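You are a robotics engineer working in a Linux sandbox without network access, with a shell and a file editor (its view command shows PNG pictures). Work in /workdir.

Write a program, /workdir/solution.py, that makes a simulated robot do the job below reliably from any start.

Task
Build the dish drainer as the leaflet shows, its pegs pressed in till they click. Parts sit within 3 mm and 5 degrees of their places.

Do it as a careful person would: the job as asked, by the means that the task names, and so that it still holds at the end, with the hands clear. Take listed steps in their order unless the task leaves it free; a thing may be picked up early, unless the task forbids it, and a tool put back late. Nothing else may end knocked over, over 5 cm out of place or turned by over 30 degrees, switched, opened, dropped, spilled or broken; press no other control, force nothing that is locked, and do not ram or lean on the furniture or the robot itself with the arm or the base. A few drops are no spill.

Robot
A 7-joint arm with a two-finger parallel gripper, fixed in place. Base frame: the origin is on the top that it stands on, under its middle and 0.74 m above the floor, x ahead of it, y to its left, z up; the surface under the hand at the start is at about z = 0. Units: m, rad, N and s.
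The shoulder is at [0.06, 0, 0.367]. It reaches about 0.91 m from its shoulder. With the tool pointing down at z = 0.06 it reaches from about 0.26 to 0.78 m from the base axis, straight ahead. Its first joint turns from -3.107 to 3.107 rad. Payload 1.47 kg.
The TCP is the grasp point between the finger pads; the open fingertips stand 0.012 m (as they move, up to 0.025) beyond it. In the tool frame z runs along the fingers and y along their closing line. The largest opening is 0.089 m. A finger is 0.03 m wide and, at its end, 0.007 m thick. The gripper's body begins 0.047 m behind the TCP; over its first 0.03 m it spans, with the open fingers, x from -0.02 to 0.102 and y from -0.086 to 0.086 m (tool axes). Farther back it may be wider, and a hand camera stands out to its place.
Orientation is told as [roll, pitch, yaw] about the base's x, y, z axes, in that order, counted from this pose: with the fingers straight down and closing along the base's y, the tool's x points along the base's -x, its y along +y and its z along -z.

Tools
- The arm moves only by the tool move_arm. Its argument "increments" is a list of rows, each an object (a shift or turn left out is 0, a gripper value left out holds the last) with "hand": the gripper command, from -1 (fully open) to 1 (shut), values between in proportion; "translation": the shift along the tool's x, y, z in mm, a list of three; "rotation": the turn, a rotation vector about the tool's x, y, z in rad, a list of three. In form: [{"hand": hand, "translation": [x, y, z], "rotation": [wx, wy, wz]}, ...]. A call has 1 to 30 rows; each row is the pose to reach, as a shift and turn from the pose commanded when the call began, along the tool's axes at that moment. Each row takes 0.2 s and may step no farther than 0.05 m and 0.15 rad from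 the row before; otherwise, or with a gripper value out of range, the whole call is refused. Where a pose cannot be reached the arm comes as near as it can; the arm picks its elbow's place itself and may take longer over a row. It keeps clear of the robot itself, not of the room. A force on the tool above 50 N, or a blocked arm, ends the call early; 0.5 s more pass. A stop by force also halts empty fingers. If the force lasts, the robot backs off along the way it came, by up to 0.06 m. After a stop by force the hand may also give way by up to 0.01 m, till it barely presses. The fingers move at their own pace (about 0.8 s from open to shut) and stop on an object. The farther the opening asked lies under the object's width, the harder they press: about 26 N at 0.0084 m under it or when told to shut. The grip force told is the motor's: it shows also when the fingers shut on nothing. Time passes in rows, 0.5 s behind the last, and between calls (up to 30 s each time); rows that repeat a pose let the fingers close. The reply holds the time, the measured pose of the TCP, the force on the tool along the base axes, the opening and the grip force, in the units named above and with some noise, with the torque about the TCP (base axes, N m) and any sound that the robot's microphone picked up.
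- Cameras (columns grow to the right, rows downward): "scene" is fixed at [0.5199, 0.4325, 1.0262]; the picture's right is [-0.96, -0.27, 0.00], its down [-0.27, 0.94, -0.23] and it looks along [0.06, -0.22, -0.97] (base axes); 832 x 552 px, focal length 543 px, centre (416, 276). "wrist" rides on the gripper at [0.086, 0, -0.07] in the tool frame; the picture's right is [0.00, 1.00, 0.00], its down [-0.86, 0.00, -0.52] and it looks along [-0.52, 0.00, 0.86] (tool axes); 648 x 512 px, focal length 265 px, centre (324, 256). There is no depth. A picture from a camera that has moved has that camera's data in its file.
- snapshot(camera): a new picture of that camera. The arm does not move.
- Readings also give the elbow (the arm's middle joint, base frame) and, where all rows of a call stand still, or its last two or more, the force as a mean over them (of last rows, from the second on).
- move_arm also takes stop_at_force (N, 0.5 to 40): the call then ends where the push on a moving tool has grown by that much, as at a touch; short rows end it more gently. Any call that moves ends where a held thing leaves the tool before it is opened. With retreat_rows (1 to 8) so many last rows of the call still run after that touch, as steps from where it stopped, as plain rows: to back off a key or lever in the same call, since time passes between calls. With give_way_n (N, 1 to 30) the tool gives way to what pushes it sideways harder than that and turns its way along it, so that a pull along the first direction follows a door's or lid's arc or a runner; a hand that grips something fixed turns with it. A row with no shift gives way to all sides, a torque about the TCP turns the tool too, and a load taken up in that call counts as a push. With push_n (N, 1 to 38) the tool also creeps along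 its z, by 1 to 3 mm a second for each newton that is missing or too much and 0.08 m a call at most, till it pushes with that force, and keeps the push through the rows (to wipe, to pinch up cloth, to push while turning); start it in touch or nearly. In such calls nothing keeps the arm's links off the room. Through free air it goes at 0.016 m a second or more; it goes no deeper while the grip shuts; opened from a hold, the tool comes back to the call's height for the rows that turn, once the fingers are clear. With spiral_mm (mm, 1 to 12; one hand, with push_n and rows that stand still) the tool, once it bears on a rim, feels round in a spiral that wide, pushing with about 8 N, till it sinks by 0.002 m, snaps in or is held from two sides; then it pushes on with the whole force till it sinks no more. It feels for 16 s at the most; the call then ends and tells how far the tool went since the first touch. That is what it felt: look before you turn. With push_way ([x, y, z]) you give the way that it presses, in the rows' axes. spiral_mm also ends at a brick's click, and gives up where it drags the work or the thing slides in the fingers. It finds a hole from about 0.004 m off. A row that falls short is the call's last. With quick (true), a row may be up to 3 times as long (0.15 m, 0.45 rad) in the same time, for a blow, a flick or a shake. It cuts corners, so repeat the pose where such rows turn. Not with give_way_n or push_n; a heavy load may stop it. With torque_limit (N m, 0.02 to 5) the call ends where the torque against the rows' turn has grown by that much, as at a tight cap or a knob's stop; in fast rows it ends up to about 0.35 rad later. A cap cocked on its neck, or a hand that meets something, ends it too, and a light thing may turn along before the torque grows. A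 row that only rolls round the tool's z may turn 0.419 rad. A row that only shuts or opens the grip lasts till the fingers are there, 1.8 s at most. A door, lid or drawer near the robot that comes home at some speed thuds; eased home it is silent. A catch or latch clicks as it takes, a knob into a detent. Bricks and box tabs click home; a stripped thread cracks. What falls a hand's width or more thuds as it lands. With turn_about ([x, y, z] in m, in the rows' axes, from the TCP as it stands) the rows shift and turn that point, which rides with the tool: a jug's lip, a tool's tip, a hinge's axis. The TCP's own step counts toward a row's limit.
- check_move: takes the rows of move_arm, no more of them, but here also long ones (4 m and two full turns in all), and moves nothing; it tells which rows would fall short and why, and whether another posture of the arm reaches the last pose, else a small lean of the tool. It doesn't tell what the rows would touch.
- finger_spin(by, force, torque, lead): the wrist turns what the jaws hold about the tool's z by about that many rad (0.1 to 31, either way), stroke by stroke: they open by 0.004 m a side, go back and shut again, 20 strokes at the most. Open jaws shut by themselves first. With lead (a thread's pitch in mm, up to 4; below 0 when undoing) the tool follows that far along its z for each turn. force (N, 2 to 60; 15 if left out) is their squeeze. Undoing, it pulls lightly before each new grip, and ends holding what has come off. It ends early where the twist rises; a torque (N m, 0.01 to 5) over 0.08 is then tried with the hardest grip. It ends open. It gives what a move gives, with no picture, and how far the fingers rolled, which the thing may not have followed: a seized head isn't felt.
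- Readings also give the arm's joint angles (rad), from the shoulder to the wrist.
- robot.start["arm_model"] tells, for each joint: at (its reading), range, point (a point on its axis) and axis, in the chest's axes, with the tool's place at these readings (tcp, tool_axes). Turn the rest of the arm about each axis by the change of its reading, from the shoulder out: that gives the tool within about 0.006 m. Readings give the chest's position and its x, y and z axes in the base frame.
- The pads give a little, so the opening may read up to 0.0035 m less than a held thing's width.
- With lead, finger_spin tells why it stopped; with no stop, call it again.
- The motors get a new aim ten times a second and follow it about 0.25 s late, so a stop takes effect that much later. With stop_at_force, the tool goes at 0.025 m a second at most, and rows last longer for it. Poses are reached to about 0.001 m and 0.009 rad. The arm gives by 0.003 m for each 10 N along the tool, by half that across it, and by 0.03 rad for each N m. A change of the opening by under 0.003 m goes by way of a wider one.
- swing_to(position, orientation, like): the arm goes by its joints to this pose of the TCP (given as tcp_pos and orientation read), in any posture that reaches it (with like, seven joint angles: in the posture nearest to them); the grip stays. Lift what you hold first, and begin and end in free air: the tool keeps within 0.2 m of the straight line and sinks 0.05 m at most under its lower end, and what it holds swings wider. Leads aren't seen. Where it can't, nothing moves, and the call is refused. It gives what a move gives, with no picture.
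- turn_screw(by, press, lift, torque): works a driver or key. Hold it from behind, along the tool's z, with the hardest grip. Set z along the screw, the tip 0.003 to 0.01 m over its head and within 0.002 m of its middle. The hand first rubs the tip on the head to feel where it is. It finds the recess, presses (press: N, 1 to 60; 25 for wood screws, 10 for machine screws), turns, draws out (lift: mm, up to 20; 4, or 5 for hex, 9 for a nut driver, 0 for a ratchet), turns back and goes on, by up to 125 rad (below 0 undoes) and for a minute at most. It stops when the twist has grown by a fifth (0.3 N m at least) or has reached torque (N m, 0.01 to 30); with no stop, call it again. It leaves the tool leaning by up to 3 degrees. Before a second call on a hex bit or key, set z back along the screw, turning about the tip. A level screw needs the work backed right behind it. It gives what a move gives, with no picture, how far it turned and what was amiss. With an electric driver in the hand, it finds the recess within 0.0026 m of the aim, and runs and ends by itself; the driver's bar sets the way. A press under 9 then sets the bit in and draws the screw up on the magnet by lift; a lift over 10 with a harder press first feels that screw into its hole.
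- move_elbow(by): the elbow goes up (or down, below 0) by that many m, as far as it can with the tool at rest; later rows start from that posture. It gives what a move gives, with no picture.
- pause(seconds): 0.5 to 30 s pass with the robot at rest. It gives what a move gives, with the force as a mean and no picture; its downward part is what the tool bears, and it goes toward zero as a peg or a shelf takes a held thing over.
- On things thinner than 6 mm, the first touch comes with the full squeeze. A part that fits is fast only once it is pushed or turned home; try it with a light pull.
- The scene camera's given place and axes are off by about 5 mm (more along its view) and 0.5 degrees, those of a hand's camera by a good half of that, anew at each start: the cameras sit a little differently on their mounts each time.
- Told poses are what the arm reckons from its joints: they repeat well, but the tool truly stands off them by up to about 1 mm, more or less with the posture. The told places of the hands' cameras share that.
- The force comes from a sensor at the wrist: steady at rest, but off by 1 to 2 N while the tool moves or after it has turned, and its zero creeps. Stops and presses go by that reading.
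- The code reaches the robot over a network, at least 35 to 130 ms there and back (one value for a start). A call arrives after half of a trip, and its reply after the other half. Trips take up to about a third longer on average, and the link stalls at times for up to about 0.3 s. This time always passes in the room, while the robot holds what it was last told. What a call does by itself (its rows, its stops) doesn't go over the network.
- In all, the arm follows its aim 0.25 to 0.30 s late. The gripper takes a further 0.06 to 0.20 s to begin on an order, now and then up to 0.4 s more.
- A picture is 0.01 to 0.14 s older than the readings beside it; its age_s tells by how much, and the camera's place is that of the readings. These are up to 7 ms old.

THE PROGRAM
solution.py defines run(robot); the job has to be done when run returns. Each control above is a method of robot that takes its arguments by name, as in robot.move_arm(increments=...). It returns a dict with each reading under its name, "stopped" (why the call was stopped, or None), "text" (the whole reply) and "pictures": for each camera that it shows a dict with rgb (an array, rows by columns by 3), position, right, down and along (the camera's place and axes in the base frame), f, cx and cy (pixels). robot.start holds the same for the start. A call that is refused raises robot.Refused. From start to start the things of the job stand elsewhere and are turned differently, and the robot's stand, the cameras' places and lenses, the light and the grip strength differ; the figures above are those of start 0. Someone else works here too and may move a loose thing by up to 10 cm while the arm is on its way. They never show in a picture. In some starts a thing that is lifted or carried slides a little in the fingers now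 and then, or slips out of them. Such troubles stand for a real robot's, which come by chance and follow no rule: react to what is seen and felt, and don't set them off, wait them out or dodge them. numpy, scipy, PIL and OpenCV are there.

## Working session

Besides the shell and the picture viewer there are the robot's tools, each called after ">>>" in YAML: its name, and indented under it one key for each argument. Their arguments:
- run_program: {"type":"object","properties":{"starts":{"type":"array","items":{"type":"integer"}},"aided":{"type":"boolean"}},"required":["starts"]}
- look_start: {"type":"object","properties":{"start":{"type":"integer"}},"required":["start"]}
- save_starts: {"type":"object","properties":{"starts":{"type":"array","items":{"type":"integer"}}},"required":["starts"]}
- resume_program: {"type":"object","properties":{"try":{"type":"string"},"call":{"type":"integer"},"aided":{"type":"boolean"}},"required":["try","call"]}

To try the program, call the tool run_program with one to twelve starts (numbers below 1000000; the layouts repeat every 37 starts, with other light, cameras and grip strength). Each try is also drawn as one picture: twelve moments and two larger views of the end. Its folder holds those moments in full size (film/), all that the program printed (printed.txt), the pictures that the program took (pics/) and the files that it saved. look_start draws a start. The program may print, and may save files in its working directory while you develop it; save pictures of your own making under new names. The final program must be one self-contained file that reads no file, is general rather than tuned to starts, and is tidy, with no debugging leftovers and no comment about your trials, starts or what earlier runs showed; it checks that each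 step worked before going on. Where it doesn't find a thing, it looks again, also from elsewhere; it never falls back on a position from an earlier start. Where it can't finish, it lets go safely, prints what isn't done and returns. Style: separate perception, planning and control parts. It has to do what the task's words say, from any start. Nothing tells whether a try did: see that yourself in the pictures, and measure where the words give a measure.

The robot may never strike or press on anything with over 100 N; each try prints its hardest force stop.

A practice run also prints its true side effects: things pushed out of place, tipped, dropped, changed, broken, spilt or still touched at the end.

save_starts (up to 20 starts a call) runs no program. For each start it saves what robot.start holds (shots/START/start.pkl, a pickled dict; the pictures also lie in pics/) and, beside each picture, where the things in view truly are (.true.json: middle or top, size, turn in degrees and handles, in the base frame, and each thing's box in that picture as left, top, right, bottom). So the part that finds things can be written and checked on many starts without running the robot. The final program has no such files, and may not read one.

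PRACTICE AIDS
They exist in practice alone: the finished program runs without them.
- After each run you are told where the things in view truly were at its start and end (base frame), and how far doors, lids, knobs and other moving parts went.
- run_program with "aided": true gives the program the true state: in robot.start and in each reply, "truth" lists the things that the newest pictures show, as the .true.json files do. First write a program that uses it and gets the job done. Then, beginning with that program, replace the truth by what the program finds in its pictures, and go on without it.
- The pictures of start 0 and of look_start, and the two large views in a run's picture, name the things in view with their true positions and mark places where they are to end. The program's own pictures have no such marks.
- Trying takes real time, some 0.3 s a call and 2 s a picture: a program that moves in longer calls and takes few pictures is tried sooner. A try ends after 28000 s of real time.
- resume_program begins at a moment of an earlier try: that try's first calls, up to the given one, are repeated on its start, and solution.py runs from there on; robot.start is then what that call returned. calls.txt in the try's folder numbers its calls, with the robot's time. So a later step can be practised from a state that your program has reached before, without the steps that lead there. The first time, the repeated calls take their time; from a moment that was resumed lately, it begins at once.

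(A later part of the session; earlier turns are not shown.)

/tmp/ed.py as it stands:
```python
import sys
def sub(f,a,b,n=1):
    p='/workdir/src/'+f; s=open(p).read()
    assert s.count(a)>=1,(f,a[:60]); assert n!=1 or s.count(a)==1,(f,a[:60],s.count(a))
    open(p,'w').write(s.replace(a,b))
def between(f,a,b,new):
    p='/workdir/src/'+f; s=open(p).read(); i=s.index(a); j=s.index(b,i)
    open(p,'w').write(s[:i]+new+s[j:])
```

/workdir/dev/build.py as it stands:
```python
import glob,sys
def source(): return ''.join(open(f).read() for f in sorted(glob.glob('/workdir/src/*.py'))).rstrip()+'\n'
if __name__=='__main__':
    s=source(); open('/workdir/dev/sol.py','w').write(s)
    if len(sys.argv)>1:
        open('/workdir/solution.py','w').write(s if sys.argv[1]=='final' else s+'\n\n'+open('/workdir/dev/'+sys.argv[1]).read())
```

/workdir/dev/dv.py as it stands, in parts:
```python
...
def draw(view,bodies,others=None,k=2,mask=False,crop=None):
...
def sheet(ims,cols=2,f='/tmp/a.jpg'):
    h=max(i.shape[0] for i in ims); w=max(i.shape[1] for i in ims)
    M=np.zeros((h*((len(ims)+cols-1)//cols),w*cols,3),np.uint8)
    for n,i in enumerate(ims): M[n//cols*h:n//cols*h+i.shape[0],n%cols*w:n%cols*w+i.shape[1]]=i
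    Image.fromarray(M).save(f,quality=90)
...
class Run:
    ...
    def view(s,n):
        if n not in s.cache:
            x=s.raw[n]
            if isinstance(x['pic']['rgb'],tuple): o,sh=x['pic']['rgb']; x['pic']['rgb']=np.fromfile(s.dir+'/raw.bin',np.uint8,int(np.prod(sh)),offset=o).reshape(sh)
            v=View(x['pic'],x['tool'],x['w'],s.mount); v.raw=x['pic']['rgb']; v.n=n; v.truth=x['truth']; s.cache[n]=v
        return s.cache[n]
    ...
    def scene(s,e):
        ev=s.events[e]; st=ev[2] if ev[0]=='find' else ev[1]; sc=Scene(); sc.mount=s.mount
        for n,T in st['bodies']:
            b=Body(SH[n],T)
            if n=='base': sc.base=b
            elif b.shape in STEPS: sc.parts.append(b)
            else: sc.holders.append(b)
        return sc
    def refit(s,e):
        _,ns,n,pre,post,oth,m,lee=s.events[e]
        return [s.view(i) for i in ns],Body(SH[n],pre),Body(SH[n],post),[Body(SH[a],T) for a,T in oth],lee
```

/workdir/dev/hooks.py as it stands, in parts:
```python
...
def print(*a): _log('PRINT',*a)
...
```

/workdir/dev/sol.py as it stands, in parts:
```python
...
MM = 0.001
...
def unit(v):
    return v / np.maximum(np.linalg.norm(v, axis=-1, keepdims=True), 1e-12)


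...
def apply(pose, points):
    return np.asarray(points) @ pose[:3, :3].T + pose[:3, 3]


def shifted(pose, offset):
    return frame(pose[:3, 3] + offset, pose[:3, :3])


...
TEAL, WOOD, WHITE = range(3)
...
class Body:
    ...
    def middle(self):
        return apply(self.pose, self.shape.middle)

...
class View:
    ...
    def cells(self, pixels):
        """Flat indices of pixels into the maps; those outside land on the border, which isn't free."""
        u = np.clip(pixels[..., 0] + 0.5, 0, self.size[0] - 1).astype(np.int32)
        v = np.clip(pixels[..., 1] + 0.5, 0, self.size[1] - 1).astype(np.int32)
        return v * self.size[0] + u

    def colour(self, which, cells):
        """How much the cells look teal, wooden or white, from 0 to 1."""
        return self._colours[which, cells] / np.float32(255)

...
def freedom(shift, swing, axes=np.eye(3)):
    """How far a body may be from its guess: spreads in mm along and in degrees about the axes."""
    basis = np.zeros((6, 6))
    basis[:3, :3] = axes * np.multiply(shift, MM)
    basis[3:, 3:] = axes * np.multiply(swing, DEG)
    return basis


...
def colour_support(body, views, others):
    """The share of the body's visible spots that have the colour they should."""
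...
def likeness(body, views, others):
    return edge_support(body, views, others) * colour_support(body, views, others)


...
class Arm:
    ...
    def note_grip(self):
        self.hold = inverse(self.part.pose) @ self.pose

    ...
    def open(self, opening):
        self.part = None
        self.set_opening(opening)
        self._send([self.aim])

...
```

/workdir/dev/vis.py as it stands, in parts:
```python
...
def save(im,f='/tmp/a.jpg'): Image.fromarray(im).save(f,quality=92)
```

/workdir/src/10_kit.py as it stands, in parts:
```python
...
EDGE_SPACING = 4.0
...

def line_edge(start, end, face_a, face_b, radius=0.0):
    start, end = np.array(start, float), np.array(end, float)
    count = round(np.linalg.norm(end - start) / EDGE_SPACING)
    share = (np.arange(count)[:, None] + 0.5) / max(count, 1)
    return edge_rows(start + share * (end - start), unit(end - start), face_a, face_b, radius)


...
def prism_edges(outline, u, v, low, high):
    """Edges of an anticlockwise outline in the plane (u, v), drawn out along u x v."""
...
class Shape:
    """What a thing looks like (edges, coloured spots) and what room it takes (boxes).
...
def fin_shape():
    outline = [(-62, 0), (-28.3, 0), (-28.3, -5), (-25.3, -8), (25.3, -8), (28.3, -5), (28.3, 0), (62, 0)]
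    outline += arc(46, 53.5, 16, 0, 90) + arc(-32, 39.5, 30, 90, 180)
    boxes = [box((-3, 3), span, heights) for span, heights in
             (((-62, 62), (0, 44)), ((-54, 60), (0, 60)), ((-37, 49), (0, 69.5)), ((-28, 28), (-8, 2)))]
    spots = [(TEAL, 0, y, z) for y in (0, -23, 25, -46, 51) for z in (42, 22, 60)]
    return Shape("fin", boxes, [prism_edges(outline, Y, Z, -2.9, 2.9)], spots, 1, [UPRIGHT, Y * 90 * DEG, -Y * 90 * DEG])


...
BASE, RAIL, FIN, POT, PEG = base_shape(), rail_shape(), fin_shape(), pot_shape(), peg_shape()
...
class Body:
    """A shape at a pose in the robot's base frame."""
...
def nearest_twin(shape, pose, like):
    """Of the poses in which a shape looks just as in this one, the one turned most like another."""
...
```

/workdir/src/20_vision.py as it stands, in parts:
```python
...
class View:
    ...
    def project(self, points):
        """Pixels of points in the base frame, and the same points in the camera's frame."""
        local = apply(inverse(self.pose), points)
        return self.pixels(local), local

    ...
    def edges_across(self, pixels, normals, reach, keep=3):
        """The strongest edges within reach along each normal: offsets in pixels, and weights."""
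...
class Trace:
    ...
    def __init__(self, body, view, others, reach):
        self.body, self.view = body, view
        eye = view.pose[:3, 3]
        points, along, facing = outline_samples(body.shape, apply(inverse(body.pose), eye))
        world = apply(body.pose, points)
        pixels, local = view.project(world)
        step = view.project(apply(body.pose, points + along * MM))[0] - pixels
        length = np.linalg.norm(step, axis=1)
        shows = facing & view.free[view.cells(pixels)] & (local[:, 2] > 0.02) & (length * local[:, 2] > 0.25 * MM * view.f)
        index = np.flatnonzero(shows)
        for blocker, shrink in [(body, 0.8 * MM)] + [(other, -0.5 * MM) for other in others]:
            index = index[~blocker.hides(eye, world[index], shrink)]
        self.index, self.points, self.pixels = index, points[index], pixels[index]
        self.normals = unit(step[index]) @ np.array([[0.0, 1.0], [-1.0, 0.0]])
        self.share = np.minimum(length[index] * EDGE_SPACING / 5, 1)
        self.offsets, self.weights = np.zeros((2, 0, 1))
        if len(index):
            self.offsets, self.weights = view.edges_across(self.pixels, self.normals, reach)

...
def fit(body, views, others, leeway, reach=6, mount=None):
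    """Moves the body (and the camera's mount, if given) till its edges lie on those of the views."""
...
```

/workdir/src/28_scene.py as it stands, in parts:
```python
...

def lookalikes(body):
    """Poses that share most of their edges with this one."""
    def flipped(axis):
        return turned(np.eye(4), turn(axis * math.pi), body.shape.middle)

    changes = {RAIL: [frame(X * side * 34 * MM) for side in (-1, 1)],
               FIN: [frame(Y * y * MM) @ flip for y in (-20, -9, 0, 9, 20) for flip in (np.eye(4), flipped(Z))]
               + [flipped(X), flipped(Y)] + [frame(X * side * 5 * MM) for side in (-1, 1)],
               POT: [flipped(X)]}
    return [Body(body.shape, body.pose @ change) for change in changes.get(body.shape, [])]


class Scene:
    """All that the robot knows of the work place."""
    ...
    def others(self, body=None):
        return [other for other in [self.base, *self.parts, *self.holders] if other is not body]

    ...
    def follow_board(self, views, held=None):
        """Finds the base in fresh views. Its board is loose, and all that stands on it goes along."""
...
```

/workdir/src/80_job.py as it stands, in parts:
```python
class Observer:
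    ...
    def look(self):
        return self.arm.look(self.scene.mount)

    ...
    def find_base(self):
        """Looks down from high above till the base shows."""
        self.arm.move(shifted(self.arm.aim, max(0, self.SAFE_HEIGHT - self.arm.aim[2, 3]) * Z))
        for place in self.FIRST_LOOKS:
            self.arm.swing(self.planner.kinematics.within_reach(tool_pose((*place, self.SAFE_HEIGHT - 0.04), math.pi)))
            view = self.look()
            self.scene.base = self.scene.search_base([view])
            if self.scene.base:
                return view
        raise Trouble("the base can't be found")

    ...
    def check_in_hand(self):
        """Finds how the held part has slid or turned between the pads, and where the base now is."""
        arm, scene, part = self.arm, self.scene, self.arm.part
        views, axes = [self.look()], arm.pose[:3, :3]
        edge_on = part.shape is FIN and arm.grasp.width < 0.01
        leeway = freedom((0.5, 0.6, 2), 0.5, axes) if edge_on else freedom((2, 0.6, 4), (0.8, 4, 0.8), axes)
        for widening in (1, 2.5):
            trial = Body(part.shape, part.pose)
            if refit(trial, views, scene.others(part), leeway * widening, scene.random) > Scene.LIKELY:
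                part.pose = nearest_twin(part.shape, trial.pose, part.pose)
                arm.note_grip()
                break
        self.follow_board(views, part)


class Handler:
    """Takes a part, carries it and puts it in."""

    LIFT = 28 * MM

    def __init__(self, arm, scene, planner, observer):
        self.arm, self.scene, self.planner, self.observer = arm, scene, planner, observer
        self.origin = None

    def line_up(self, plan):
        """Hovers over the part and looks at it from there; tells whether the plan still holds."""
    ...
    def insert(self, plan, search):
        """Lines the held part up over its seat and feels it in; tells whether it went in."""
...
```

```bash
cd /workdir; cat > /tmp/e1.py <<'E'
import sys; sys.path.insert(0,'/tmp')
from ed import *
sub('10_kit.py','''def line_edge(start, end, face_a, face_b, radius=0.0):
    start, end = np.array(start, float), np.array(end, float)
    count = round(np.linalg.norm(end - start) / EDGE_SPACING)''','''def line_edge(start, end, face_a, face_b, radius=0.0, spacing=EDGE_SPACING):
    start, end = np.array(start, float), np.array(end, float)
    count = round(np.linalg.norm(end - start) / spacing)''')
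sub('10_kit.py','''    return Shape("fin", boxes, [prism_edges(outline, Y, Z, -2.9, 2.9)], spots, 1,''','''    edges = [prism_edges(outline, Y, Z, -2.9, 2.9)]
    for side, y, z, radius in ((1, 46, 53.5, 16), (-1, -32, 39.5, 30)):
        edges += [line_edge((-1.5, y, z), (1.5, y, z), 0 * Z, 0 * Z, r, 0.75) for r in (radius, -radius)]
        edges.append(line_edge((-1.5, side * 62, 0), (1.5, side * 62, 0), side * Y, -Z, spacing=1))
    return Shape("fin", boxes, edges, spots, 1,''')
sub('28_scene.py','''def lookalikes(body):''','''def refit_held(part, views, others, tool, edge_on, random):
    """Fits a part in the hand. It may have slid down between the pads, and turned about their line."""
    axes = tool[:3, :3]
    downward = unit(axes[:, 1] * axes[2, 1] - Z)
    leeway = freedom((1, 0.6, 2), (1.5, 0.7, 0.7), axes) if edge_on else freedom((2, 0.6, 2), (0.8, 4, 0.8), axes)
    options = []
    for widening in (1, 2.5):
        for slide in np.arange(0, 20, 4) * MM:
            trial = Body(part.shape, shifted(part.pose, slide * downward))
            score = refit(trial, views, others, leeway * widening, random)
            options.append((score - np.linalg.norm(trial.middle - part.middle) / 0.4, score, trial.pose))
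        _, score, pose = max(options, key=lambda option: option[0])
        if score > Scene.LIKELY:
            return nearest_twin(part.shape, pose, part.pose)
    return part.pose


def lookalikes(body):''')
between('80_job.py','''        views, axes = [self.look()], arm.pose[:3, :3]''','''        self.follow_board(views, part)''','''        views, edge_on = [self.look()], part.shape is FIN and arm.grasp.width < 0.01
        part.pose = refit_held(part, views, scene.others(part), arm.pose, edge_on, scene.random)
        arm.note_grip()
''')
E
python3 /tmp/e1.py; cat > dev/t_hand.py <<'E'
import sys,re; sys.path.insert(0,'/workdir/dev')
from dv import *
NM={'rail':'slotted rail','fin':'plate fin','pot':'cutlery pot','peg':'cup peg'}
rng=np.random.default_rng(0); out={}
for d in sys.argv[2:]:
    R=Run(d); seen=set()
    for l in open(R.dir+'/log.txt'):
        m=re.search(r'c(\d+) .*REFIT e(\d+) check_in_hand (\w+)',l)
        if not m or m[1] in seen or m[3] not in sys.argv[1]: continue
        seen.add(m[1]); V,pre,post,oth,lee=R.refit(int(m[2]))
        c=min((np.array(t['centre']) for t in V[0].truth if t['name']==NM[m[3]]),key=lambda c:np.linalg.norm(c-post.middle))
        res=[]
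        for up in (0,0.009):
            b=Body(pre.shape,shifted(pre.pose,up*Z)); t0=time.time(); b.pose=refit_held(b,V,oth,V[0].tool,m[3]=='fin',rng); res.append(np.r_[(b.middle-c)*1000,likeness(b,V,oth)])
        out.setdefault(m[3],[]).append(np.r_[(pre.middle-c)*1000,(post.middle-c)*1000,res[0],res[1]])
        if max(abs(res[0][2]+1),abs(res[1][2]+1),abs(res[0][1]),abs(res[1][1]))>3: print(d,m[2],out[m[3]][-1].round(1).tolist())
    R.cache={}
for k,v in out.items(): print(k,len(v),'\n mean',np.mean(v,0).round(1),'\n sd  ',np.std(v,0).round(1))
print(time.time()-t0)
E
dev/py dev/t_hand.py fin,pot,rail,peg 012_start51 011_start37 011_start38 011_start40 011_start41 011_start45 011_start46 011_start47 011_start49 011_start57 011_start59
```

```text
012_start51 31 [-0.6, 0.2, -2.0, -0.7, 0.2, -3.0, 0.7, -0.1, -9.6, 0.6, 0.8, 0.7, -5.0, 0.6]
011_start37 33 [0.5, -0.5, 0.3, 0.2, -0.5, -0.8, 1.6, -1.5, -6.2, 0.6, 1.7, -0.7, -6.1, 0.6]
011_start38 29 [0.1, 0.3, -0.8, 0.3, -0.4, -3.9, 0.5, -0.5, -4.1, 0.6, 0.5, -0.5, -4.0, 0.6]
011_start38 35 [-0.4, 0.9, 0.2, 0.3, 0.6, -2.2, 0.1, 0.1, -2.3, 0.6, 0.1, 0.3, -4.8, 0.6]
011_start38 41 [-0.1, 0.4, 1.0, 0.0, 0.5, -3.1, 0.3, -0.5, -6.3, 0.6, 0.3, -0.5, -6.2, 0.6]
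011_start40 39 [-0.9, -1.7, 1.7, -0.4, -1.3, -1.4, -0.3, -3.1, -7.7, 0.6, -0.5, -1.6, 0.7, 0.6]
011_start41 27 [1.0, -0.1, -2.0, 0.1, -0.1, -2.6, -1.0, -0.1, -7.3, 0.6, -1.0, -0.9, -6.8, 0.6]
011_start45 39 [0.1, -3.5, 2.7, -0.8, -3.8, -4.1, -0.8, -5.8, -2.4, 0.6, -0.8, -1.4, -2.9, 0.6]
011_start47 17 [0.5, 1.2, 0.2, 0.2, 1.1, 0.2, 0.3, 1.0, 0.4, 0.6, -0.0, 1.3, 3.4, 0.6]
011_start47 35 [-0.0, 0.9, 0.3, -0.5, 0.9, -0.7, 0.9, 0.7, -6.1, 0.6, 0.9, 0.1, -6.0, 0.7]
011_start47 57 [7.5, -7.0, 20.9, 9.8, -12.2, 17.0, 2.0, -0.4, 2.6, 0.4, 7.5, -7.0, 29.9, 0.0]
011_start49 37 [0.5, 0.2, 6.0, 0.1, 0.2, 0.2, 0.2, 0.1, -1.2, 0.6, 0.1, -0.3, 2.5, 0.6]
011_start49 50 [-0.2, -0.2, -0.1, -0.4, -0.9, 0.2, 0.9, -2.3, 1.4, 0.6, 2.2, -2.8, 3.9, 0.6]
011_start57 43 [-0.5, -0.6, 1.0, -0.6, -0.6, -0.2, 0.3, -2.4, -7.3, 0.7, -0.5, -0.7, -0.7, 0.6]
rail 23 
 mean [-0.2  0.1 -0.8 -0.3  0.1 -0.6 -0.3  0.1 -0.6  0.8 -0.3  0.1 -0.6  0.8] 
 sd   [0.7 0.6 0.8 0.6 0.5 0.7 0.6 0.5 0.7 0.  0.6 0.5 0.7 0. ]
fin 56 
 mean [ 0.2 -0.4  0.8  0.1 -0.5 -0.7  0.2 -0.7 -1.8  0.6  0.2 -0.5 -1.1  0.6] 
 sd   [0.5 1.  3.  0.6 1.1 2.6 0.6 1.1 2.4 0.  0.7 0.8 2.2 0. ]
pot 3 
 mean [ 2.2 -2.6  6.5  2.7 -4.1  5.5  0.7 -0.6  1.1  0.6  2.9 -2.9 11.   0.5] 
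 sd   [ 3.7  3.1 10.2  5.   5.8  8.2  1.1  1.3  1.4  0.2  3.5  3.3 13.5  0.3]
peg 10 
 mean [ 0.2  0.  -1.   0.1 -0.2 -1.3  0.2 -0.2 -1.3  0.8  0.2 -0.2 -1.3  0.8] 
 sd   [0.4 0.6 0.5 0.3 0.5 0.3 0.2 0.5 0.3 0.  0.3 0.5 0.4 0. ]
0.34363412857055664
```

```bash
cd /workdir; cat > /tmp/t2.py <<'E'
import sys; sys.path.insert(0,'/workdir/dev')
from dv import *
ims=[]; rng=np.random.default_rng(0)
for n,e in (('012_start51',31),('011_start37',33),('011_start38',41),('011_start41',27),('011_start47',35),('011_start57',43)):
    R=Run(n); V,pre,post,oth,lee=R.refit(e); b=Body(FIN,pre.pose); b.pose=refit_held(b,V,oth,V[0].tool,True,rng)
    ims+=[draw(V[0],[pre],oth,k=3,crop=(299,120,349,440),mask=True),draw(V[0],[b],oth,k=3,crop=(299,120,349,440))]
    print(likeness(pre,V,oth),likeness(b,V,oth),colour_support(b,V,oth))
sheet(ims,12)
E
dev/py /tmp/t2.py
```

```text
0.4667912314933989 0.6221256034383726 0.9769230622511643
0.3544967032492607 0.6081622950239421 0.8596813678741455
0.446907436903557 0.6611350033448186 0.856249988079071
0.13614007012660662 0.5917084969591399 0.8916666507720947
0.2399301270727617 0.6514128533279956 0.8792892098426819
0.5009221860261777 0.6545346751360763 0.856249988079071
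```

View /tmp/a.jpg

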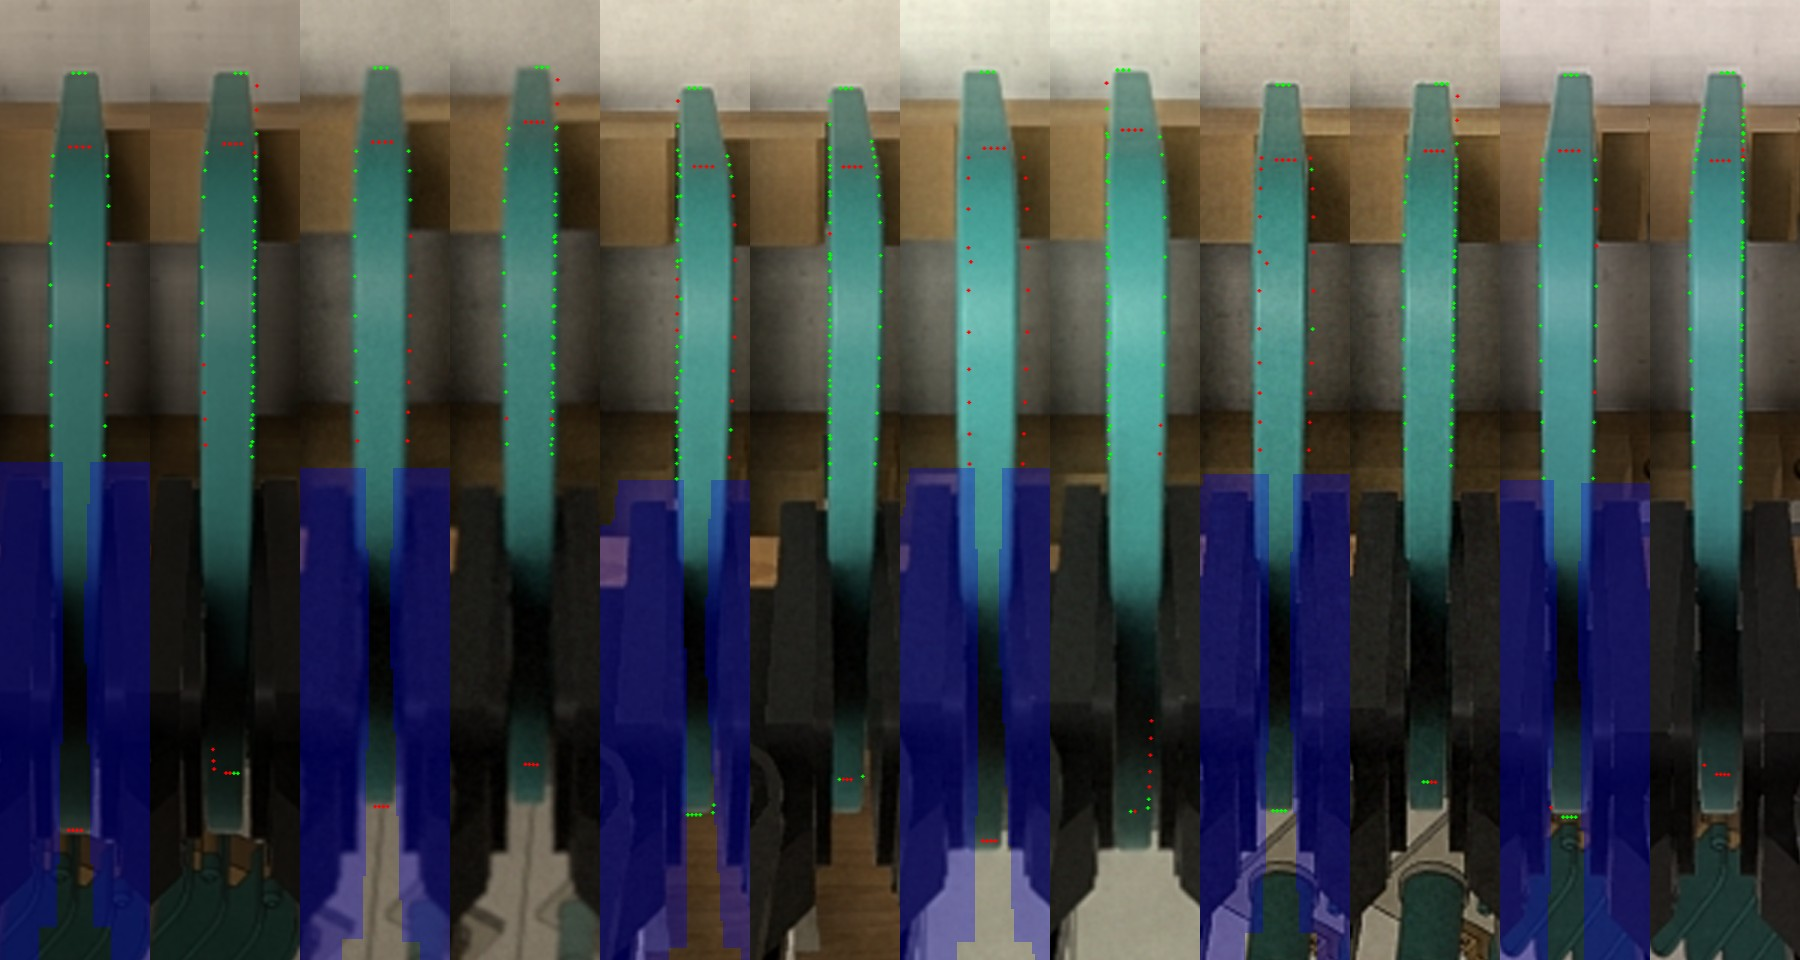

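```bash
cd /workdir; cat > /tmp/e1.py <<'E'
import sys; sys.path.insert(0,'/tmp')
from ed import *
between('10_kit.py','''    edges = [prism_edges(outline, Y, Z, -2.9, 2.9)]''','''    return Shape("fin"''','''    edges = [prism_edges(outline, Y, Z, -2.9, 2.9)]
''')
sub('10_kit.py','''    edges = [prism_edges(outline, Y, Z, -2.9, 2.9)]
    return Shape("fin", boxes, edges, spots, 1,''','''    return Shape("fin", boxes, [prism_edges(outline, Y, Z, -2.9, 2.9)], spots, 1,''')
sub('10_kit.py',', radius=0.0, spacing=EDGE_SPACING):',', radius=0.0):')
sub('10_kit.py','/ spacing)\n    share','/ EDGE_SPACING)\n    share')
sub('20_vision.py','> 0.25 * MM * view.f','> 0.15 * MM * view.f')
between('28_scene.py','def refit_held(','def lookalikes(','''def refit_held(part, view, others, random):
    """Fits a part in the hand. It may have slid down between the pads, and turned about their line."""
    axes = view.tool[:3, :3]
    downward = unit(axes[:, 1] * axes[2, 1] - Z)
    if part.shape is FIN and abs(part.pose[:3, 0] @ axes[:, 1]) > 0.9:
        part.pose = shifted(part.pose, slide_seen_edge_on(part, view, downward) * downward)
        return fit(part, [view], others, freedom((0.7, 0.6, 0.5), (1.5, 0.5, 0.5), axes))
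    for widening in (1, 2.5):
        trials = [Body(part.shape, shifted(part.pose, slide * MM * downward)) for slide in (0, 6, 12, 18)]
        scores = [refit(trial, [view], others, freedom((2, 0.6, 3), (0.8, 4, 0.8), axes) * widening, random) for trial in trials]
        if max(scores) > Scene.LIKELY:
            best = np.argmax(scores - np.array([np.linalg.norm(trial.middle - part.middle) for trial in trials]) / 0.4)
            part.pose = nearest_twin(part.shape, trials[best].pose, part.pose)
            break


def slide_seen_edge_on(fin, view, downward):
    """How far a fin has slid: its far end is the first edge across the gap between the fingers."""
    slides = np.arange(18, -5, -0.25) * MM
    rim = apply(fin.pose, FIN.edges[:, :3] * [0, 1, 1])
    pixels = view.project(rim + slides[:, None, None] * downward)[0]
    ends = pixels[np.arange(len(slides)), pixels[..., 1].argmax(axis=1)]
    _, weights = view.edges_across(ends, np.tile([0.0, 1.0], (len(ends), 1)), 0, keep=1)
    clear = np.flatnonzero(weights[:, 0] > 0.6)
    return slides[clear[0]] if len(clear) else 0.0


''')
between('80_job.py','''        views, edge_on =''','''

class Handler''','''        view = self.look()
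        refit_held(part, view, scene.others(part), scene.random)
        arm.note_grip()
        self.follow_board([view], part)
''')
E
python3 /tmp/e1.py; sed -i "s/b.pose=refit_held(b,V,oth,V\[0\].tool,m\[3\]=='fin',rng)/refit_held(b,V[0],oth,rng)/" dev/t_hand.py; dev/py dev/t_hand.py fin 012_start51 011_start37 011_start38 011_start40 011_start41 011_start42 011_start45 011_start46 011_start47 011_start49 011_start57 011_start59
```

```text
012_start51 19 [-0.1, 0.3, -2.6, 0.2, -0.4, -5.9, -0.2, 0.2, -16.4, 0.5, -0.2, -0.0, -5.6, 0.6]
012_start51 25 [-0.5, 0.1, 0.7, -0.4, 0.2, -0.1, -0.5, -0.2, -5.5, 0.6, -0.5, -0.2, -5.5, 0.6]
012_start51 31 [-0.6, 0.2, -2.0, -0.7, 0.2, -3.0, -0.4, 0.2, -19.9, 0.5, -0.5, -0.2, -7.2, 0.6]
012_start51 43 [0.4, -0.3, -2.7, 0.1, -0.4, -3.2, 0.1, -0.6, -4.9, 0.6, 0.1, -0.6, -4.9, 0.6]
011_start37 15 [0.0, -1.0, -1.5, 0.0, -1.1, -1.0, 0.1, -1.1, -14.9, 0.4, 0.0, -1.3, -2.4, 0.6]
011_start37 21 [0.1, -1.5, -1.8, 0.0, -1.5, -2.5, 0.3, -1.6, -19.5, 0.4, 0.0, -2.0, -8.4, 0.6]
011_start37 27 [0.2, -0.6, -1.4, 0.1, -0.5, -2.2, 0.3, -0.7, -17.2, 0.4, 0.2, -0.6, -1.7, 0.6]
011_start37 33 [0.5, -0.5, 0.3, 0.2, -0.5, -0.8, 0.6, -0.6, -17.6, 0.4, 0.4, -0.8, -4.0, 0.6]
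011_start37 39 [0.2, -0.6, 1.0, 0.2, -0.6, -0.2, 0.5, -0.8, -15.9, 0.4, 0.5, -0.9, -3.3, 0.7]
011_start38 17 [0.0, -0.3, 0.2, 0.1, -0.2, 0.2, 0.5, -0.9, -15.6, 0.5, 0.0, -0.4, -2.2, 0.6]
011_start38 23 [0.1, -0.1, 0.3, 0.1, 0.0, 0.2, 0.9, -0.6, -13.6, 0.4, 0.4, -0.6, -6.3, 0.6]
011_start38 29 [0.1, 0.3, -0.8, 0.3, -0.4, -3.9, 1.1, -0.2, -18.7, 0.4, 0.5, -0.2, -4.2, 0.6]
011_start38 35 [-0.4, 0.9, 0.2, 0.3, 0.6, -2.2, 0.2, 0.6, -16.2, 0.5, -0.0, 0.6, -0.1, 0.6]
011_start38 41 [-0.1, 0.4, 1.0, 0.0, 0.5, -3.1, 0.5, 0.2, -16.8, 0.5, 0.2, 0.0, -4.0, 0.7]
011_start40 15 [0.3, -0.8, -0.6, 0.1, -0.8, -0.6, 0.3, -1.0, -16.6, 0.5, 0.1, -1.2, -3.1, 0.6]
011_start40 21 [0.5, -0.6, -0.1, 1.1, -1.0, -1.9, 0.3, -0.7, -16.3, 0.4, 0.2, -0.9, -2.1, 0.6]
011_start40 27 [-0.2, -1.4, -0.9, -0.4, -1.4, -1.3, -0.2, -1.3, -18.8, 0.4, -0.4, -1.7, -5.3, 0.6]
011_start40 33 [0.7, -1.1, 6.1, 0.4, -1.0, 4.3, 0.2, -1.3, -4.1, 0.7, 0.2, -1.2, -2.1, 0.7]
011_start41 15 [0.5, 0.1, -2.6, -0.0, 0.1, -2.7, 0.3, 0.0, -18.2, 0.4, 0.0, -0.1, -3.3, 0.6]
011_start41 21 [0.8, -0.1, -2.6, 0.3, -0.1, -3.0, 0.4, -0.2, -15.5, 0.5, 0.3, -0.3, -4.4, 0.6]
011_start41 27 [1.0, -0.1, -2.0, 0.1, -0.1, -2.6, 0.7, -0.4, -18.7, 0.4, 0.0, -0.1, -1.3, 0.6]
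011_start41 33 [0.4, 0.2, 5.6, -0.1, 0.3, 3.2, 0.1, -0.1, -4.4, 0.6, 0.0, 0.0, -2.2, 0.6]
011_start42 15 [-0.7, 0.7, -1.5, -0.9, 0.7, -1.6, -1.4, 0.6, -15.6, 0.5, -0.8, 0.7, -9.4, 0.6]
011_start42 21 [-0.0, 0.3, 2.6, -0.9, 0.2, -2.3, -0.9, 0.2, -14.5, 0.5, -0.9, 0.4, -4.8, 0.7]
011_start42 27 [-0.1, 0.4, -1.4, -0.8, 0.5, -2.0, -1.0, 0.4, -17.8, 0.5, -0.7, 0.3, -3.6, 0.7]
011_start42 33 [-0.3, 0.3, 4.4, -1.1, -0.2, -3.5, -0.5, -0.0, -5.3, 0.7, -0.5, 0.2, -2.1, 0.7]
011_start45 15 [0.1, -1.6, 0.5, -0.2, -1.9, 1.0, -0.2, -2.0, -13.2, 0.5, -0.3, -2.2, -1.1, 0.6]
011_start45 21 [0.5, -1.2, -0.1, 0.3, -1.3, -0.1, 0.4, -1.5, -12.8, 0.4, 0.2, -1.5, -2.0, 0.6]
011_start45 27 [0.5, -2.2, -0.6, 0.1, -2.2, -0.4, 0.2, -2.3, -15.0, 0.4, 0.1, -2.4, -2.5, 0.6]
011_start45 33 [2.1, -2.5, 8.9, 1.8, -3.7, 0.7, 0.8, -2.4, -3.5, 0.6, 1.2, -2.6, 15.1, 0.3]
011_start45 39 [0.1, -3.5, 2.7, -0.8, -3.8, -4.1, -0.6, -3.8, -14.6, 0.5, -0.7, -3.5, -4.3, 0.7]
011_start46 15 [-0.6, -0.8, -0.5, -0.6, -0.8, -8.3, -0.7, -0.9, -14.9, 0.5, -0.6, -1.0, -2.7, 0.6]
011_start46 21 [-0.6, -1.0, 0.7, -0.8, -1.0, 0.7, -0.9, -0.9, -14.1, 0.5, -0.9, -1.1, -1.0, 0.7]
011_start46 27 [0.1, -0.9, 0.0, 0.2, -0.7, 0.0, 0.1, -0.8, -17.4, 0.4, 0.2, -0.9, -2.4, 0.7]
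011_start46 39 [0.1, 0.2, 2.3, -0.4, -0.7, -2.3, -0.2, 0.2, -13.8, 0.5, 0.1, -0.1, -0.7, 0.6]
011_start47 17 [0.5, 1.2, 0.2, 0.2, 1.1, 0.2, 0.3, 1.0, -16.0, 0.5, 0.2, 0.7, -2.5, 0.6]
011_start47 23 [0.2, 0.0, -0.6, 0.1, 0.2, -1.7, 0.2, -0.0, -18.6, 0.4, 0.1, 0.0, -3.4, 0.6]
011_start47 29 [-0.1, 0.6, -0.7, -0.2, 0.5, -1.3, -0.1, 0.6, -18.5, 0.4, -0.2, 0.5, -9.3, 0.6]
011_start47 35 [-0.0, 0.9, 0.3, -0.5, 0.9, -0.7, 0.0, 0.8, -17.6, 0.4, -0.2, 0.8, -0.8, 0.7]
011_start47 41 [0.5, 0.1, 0.4, 0.4, -0.0, -0.3, 0.1, 0.0, -16.4, 0.4, 0.0, 0.1, -3.1, 0.7]
011_start47 51 [-0.3, 0.1, 0.1, -0.6, 0.1, -0.7, -0.3, 0.0, -16.4, 0.5, -0.4, 0.1, -8.3, 0.6]
011_start49 19 [0.3, 3.8, -2.7, -0.1, 3.9, 3.5, 0.6, 3.1, -3.7, 0.5, 0.6, 3.1, -3.7, 0.5]
011_start57 25 [0.6, -0.3, -1.3, 0.6, -0.4, -1.1, 0.7, -0.5, -17.3, 0.4, 0.6, -0.6, -2.3, 0.6]
011_start57 31 [0.2, 0.2, -1.7, 0.1, 0.0, -1.8, 0.3, 0.1, -17.9, 0.4, 0.1, -0.2, -2.2, 0.6]
011_start57 43 [-0.5, -0.6, 1.0, -0.6, -0.6, -0.2, -0.3, -0.7, -16.8, 0.4, -0.3, -0.9, -3.7, 0.6]
011_start59 15 [-0.1, -1.5, -0.7, -0.5, -1.5, -0.8, -0.5, -1.6, -13.8, 0.4, -0.7, -1.9, -7.1, 0.6]
011_start59 21 [-0.3, -0.3, -1.3, -0.5, -0.5, -1.8, -0.6, -0.5, -13.4, 0.4, -0.6, -0.8, -2.4, 0.6]
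011_start59 27 [-0.8, -1.0, -0.2, -1.3, -1.1, -1.1, -1.1, -1.1, -17.9, 0.4, -1.2, -1.5, -7.3, 0.6]
011_start59 33 [-0.4, -0.6, 2.2, 0.9, -1.5, -2.1, -0.5, -0.7, -15.3, 0.4, -0.7, -0.9, -4.7, 0.7]
011_start59 39 [-0.2, -0.3, 2.8, -0.9, -0.4, 1.0, -0.3, -0.5, -15.0, 0.4, -0.4, -0.7, -3.9, 0.7]
fin 60 
 mean [  0.1  -0.3   0.8  -0.   -0.4  -0.8   0.   -0.5 -12.6   0.5  -0.1  -0.6  -3.1   0.6] 
 sd   [0.5 1.  3.  0.6 1.1 2.6 0.6 1.  6.1 0.1 0.5 1.  3.3 0.1]
0.014770269393920898
```

```bash
cd /workdir; cat > /tmp/t2.py <<'E'
import sys,re; sys.path.insert(0,'/workdir/dev')
from dv import *
rows=[];P=[]
for d in '012_start51 011_start37 011_start38 011_start40 011_start41 011_start42 011_start45 011_start46 011_start47 011_start48 011_start49 011_start57 011_start59'.split():
    R=Run(d); seen=set()
    for l in open(R.dir+'/log.txt'):
        m=re.search(r'c(\d+) .*REFIT e(\d+) check_in_hand fin',l)
        if not m or m[1] in seen: continue
        seen.add(m[1]); V,pre,post,oth,lee=R.refit(int(m[2])); v=V[0]
        c=min((np.array(t['centre']) for t in v.truth if t['name']=='plate fin'),key=lambda c:np.linalg.norm(c-post.middle))
        slides=np.arange(22,-12,-0.25)*MM+(pre.middle[2]-c[2]); rim=apply(pre.pose,FIN.edges[:,:3]*[0,1,1])
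        px=v.project(rim-slides[:,None,None]*Z)[0]; ends=px[np.arange(len(slides)),px[...,1].argmax(1)].astype(np.float32)
        rgb=np.mean([cv2.remap(v.raw,ends[None,:,0]+du,ends[None,:,1],cv2.INTER_LINEAR)[0] for du in (-1.5,0,1.5)],0)
        t=np.mean([cv2.remap(v.tensor,ends[None,:,0]+du,ends[None,:,1],cv2.INTER_CUBIC)[0] for du in (-1.5,0,1.5)],0)
        con=np.sqrt(np.maximum(-t[:,0],0))/t[:,2]; P.append(con)
        rows.append(np.hstack([np.sqrt(rgb/255)*255,np.clip(con/0.25*255,0,255)[:,None].repeat(3,1),(v.colour(TEAL,v.cells(ends))*255)[:,None].repeat(3,1)]).reshape(-1,3,3).transpose(1,0,2).reshape(-1,3))
im=np.array(rows).astype(np.uint8); im[:,[88,88+136,88+272]]=im[:,[88,88+136,88+272]]//2+np.array([120,0,0],np.uint8)
Image.fromarray(cv2.resize(im,None,fx=3,fy=9,interpolation=0)).save('/tmp/a.png')
P=np.array(P); print(np.sort(P[:,:68].max(1))[-8:].round(3),np.sort(P[:,70:100].max(1))[:8].round(3))
E
dev/py /tmp/t2.py
```

```text
[0.064 0.064 0.064 0.064 0.065 0.066 0.068 0.085] [0.046 0.048 0.056 0.062 0.063 0.067 0.069 0.07 ]
```

View /tmp/a.png

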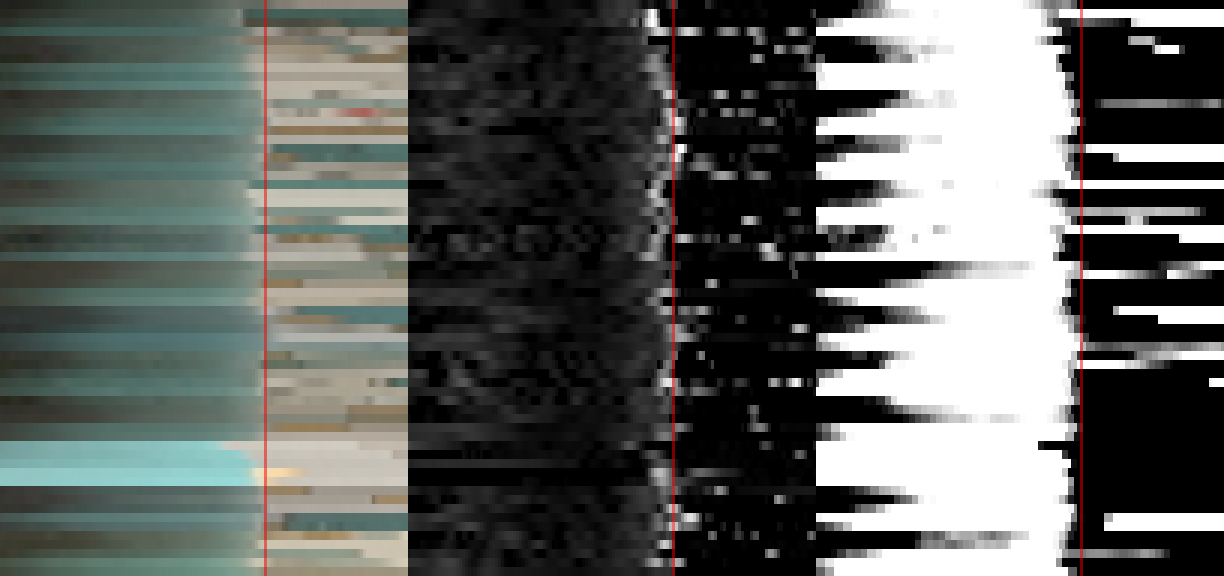

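```bash
cd /workdir; cat > /tmp/e1.py <<'E'
import sys; sys.path.insert(0,'/tmp')
from ed import *
between('28_scene.py','def slide_seen_edge_on(','def lookalikes(','''def slide_seen_edge_on(fin, view, downward):
    """How far a fin has slid: its rim shows between the fingers, out to where the teal ends or an edge cuts it."""
    slides = np.arange(22, -6, -0.5) * MM
    rim = apply(fin.pose, FIN.edges[:, :3] * [0, 1, 1])
    pixels = view.project(rim + slides[:, None, None] * downward)[0]
    ends = pixels[np.arange(len(slides)), pixels[..., 1].argmax(axis=1)]
    cells = view.cells(ends[:, None] + np.array([[-1, 0], [0, 0], [1, 0]]))
    teal, tensor = view.colour(TEAL, cells).mean(axis=1), view.tensor.reshape(-1, 3)[cells].mean(axis=1)
    on_rim = np.convolve(teal, np.ones(7) / 7)[:len(teal)] > 0.75
    over = np.flatnonzero(on_rim & ((teal < 0.4) | (-tensor[:, 0] > (0.11 * tensor[:, 2]) ** 2)))
    return slides[over[0]] - 1 * MM if len(over) else 0.0


''')
E
python3 /tmp/e1.py; sed -i 's/abs(res\[0\]\[1\]),abs(res\[1\]\[1\]))>3:/abs(res[0][0])*2)>3:/' dev/t_hand.py; dev/py dev/t_hand.py fin 012_start51 011_start37 011_start38 011_start40 011_start41 011_start42 011_start45 011_start46 011_start47 011_start48 011_start49 011_start57 011_start59 | tail -14
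```

```text
012_start51 19 [-0.1, 0.3, -2.6, 0.2, -0.4, -5.9, -0.2, 0.1, -2.6, 0.6, -0.2, -0.2, 6.3, 0.4]
012_start51 37 [1.5, 0.3, 9.1, 1.6, 0.5, 9.6, 0.5, -0.1, -0.9, 0.6, 1.0, 0.3, 18.0, 0.5]
011_start40 33 [0.7, -1.1, 6.1, 0.4, -1.0, 4.3, 0.3, -1.3, 6.0, 0.5, 0.4, -1.3, 15.1, 0.4]
011_start41 21 [0.8, -0.1, -2.6, 0.3, -0.1, -3.0, 0.3, -0.2, -2.7, 0.6, 0.4, -0.2, 6.4, 0.4]
011_start41 33 [0.4, 0.2, 5.6, -0.1, 0.3, 3.2, 0.0, -0.0, 5.4, 0.5, -0.1, 0.1, 14.6, 0.4]
011_start45 21 [0.5, -1.2, -0.1, 0.3, -1.3, -0.1, 0.3, -1.3, -0.1, 0.6, 0.5, -1.6, 8.8, 0.5]
011_start46 21 [-0.6, -1.0, 0.7, -0.8, -1.0, 0.7, -0.8, -1.0, 0.7, 0.6, -1.3, -1.0, 9.5, 0.5]
011_start46 39 [0.1, 0.2, 2.3, -0.4, -0.7, -2.3, -0.0, 0.1, 2.3, 0.6, -0.0, 0.1, 2.3, 0.6]
011_start59 27 [-0.8, -1.0, -0.2, -1.3, -1.1, -1.1, -1.4, -1.1, -0.2, 0.6, -1.2, -1.4, 8.8, 0.5]
fin 64 
 mean [ 0.1 -0.3  0.8 -0.  -0.4 -0.8 -0.1 -0.4  0.1  0.6 -0.1 -0.4  1.4  0.6] 
 sd   [0.5 1.  3.  0.6 1.  2.5 0.5 0.9 1.3 0.  0.5 0.9 3.9 0.1]
0.013298988342285156
```

```bash
cd /workdir; cat > /tmp/e1.py <<'E'
import sys; sys.path.insert(0,'/tmp')
from ed import *
sub('28_scene.py','np.flatnonzero(on_rim & ((teal < 0.4) | (-tensor[:, 0] > (0.11 * tensor[:, 2]) ** 2)))','np.flatnonzero(on_rim & (teal < 0.4) | (-tensor[:, 0] > (0.1 * tensor[:, 2]) ** 2))')
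sub('28_scene.py','[:len(teal)] > 0.75','[:len(teal)] > 0.6')
E
python3 /tmp/e1.py; dev/py dev/t_hand.py fin 012_start51 011_start37 011_start38 011_start40 011_start41 011_start42 011_start45 011_start46 011_start47 011_start48 011_start49 011_start57 011_start59 | tail -14
```

```text
012_start51 19 [-0.1, 0.3, -2.6, 0.2, -0.4, -5.9, -0.2, 0.1, -2.6, 0.6, -0.2, -0.2, 6.3, 0.4]
011_start41 33 [0.4, 0.2, 5.6, -0.1, 0.3, 3.2, 0.0, -0.0, 5.4, 0.5, -0.1, 0.1, 14.6, 0.4]
011_start45 21 [0.5, -1.2, -0.1, 0.3, -1.3, -0.1, 0.3, -1.3, -0.1, 0.6, 0.5, -1.6, 8.8, 0.5]
011_start46 39 [0.1, 0.2, 2.3, -0.4, -0.7, -2.3, -0.0, 0.1, 2.3, 0.6, -0.0, 0.1, 2.3, 0.6]
011_start59 27 [-0.8, -1.0, -0.2, -1.3, -1.1, -1.1, -1.4, -1.1, -0.2, 0.6, -1.2, -1.4, 8.8, 0.5]
fin 64 
 mean [ 0.1 -0.3  0.8 -0.  -0.4 -0.8 -0.1 -0.4 -0.   0.6 -0.1 -0.4  0.6  0.6] 
 sd   [0.5 1.  3.  0.6 1.  2.5 0.5 0.9 1.1 0.  0.5 0.9 2.6 0.1]
0.014039993286132812
```

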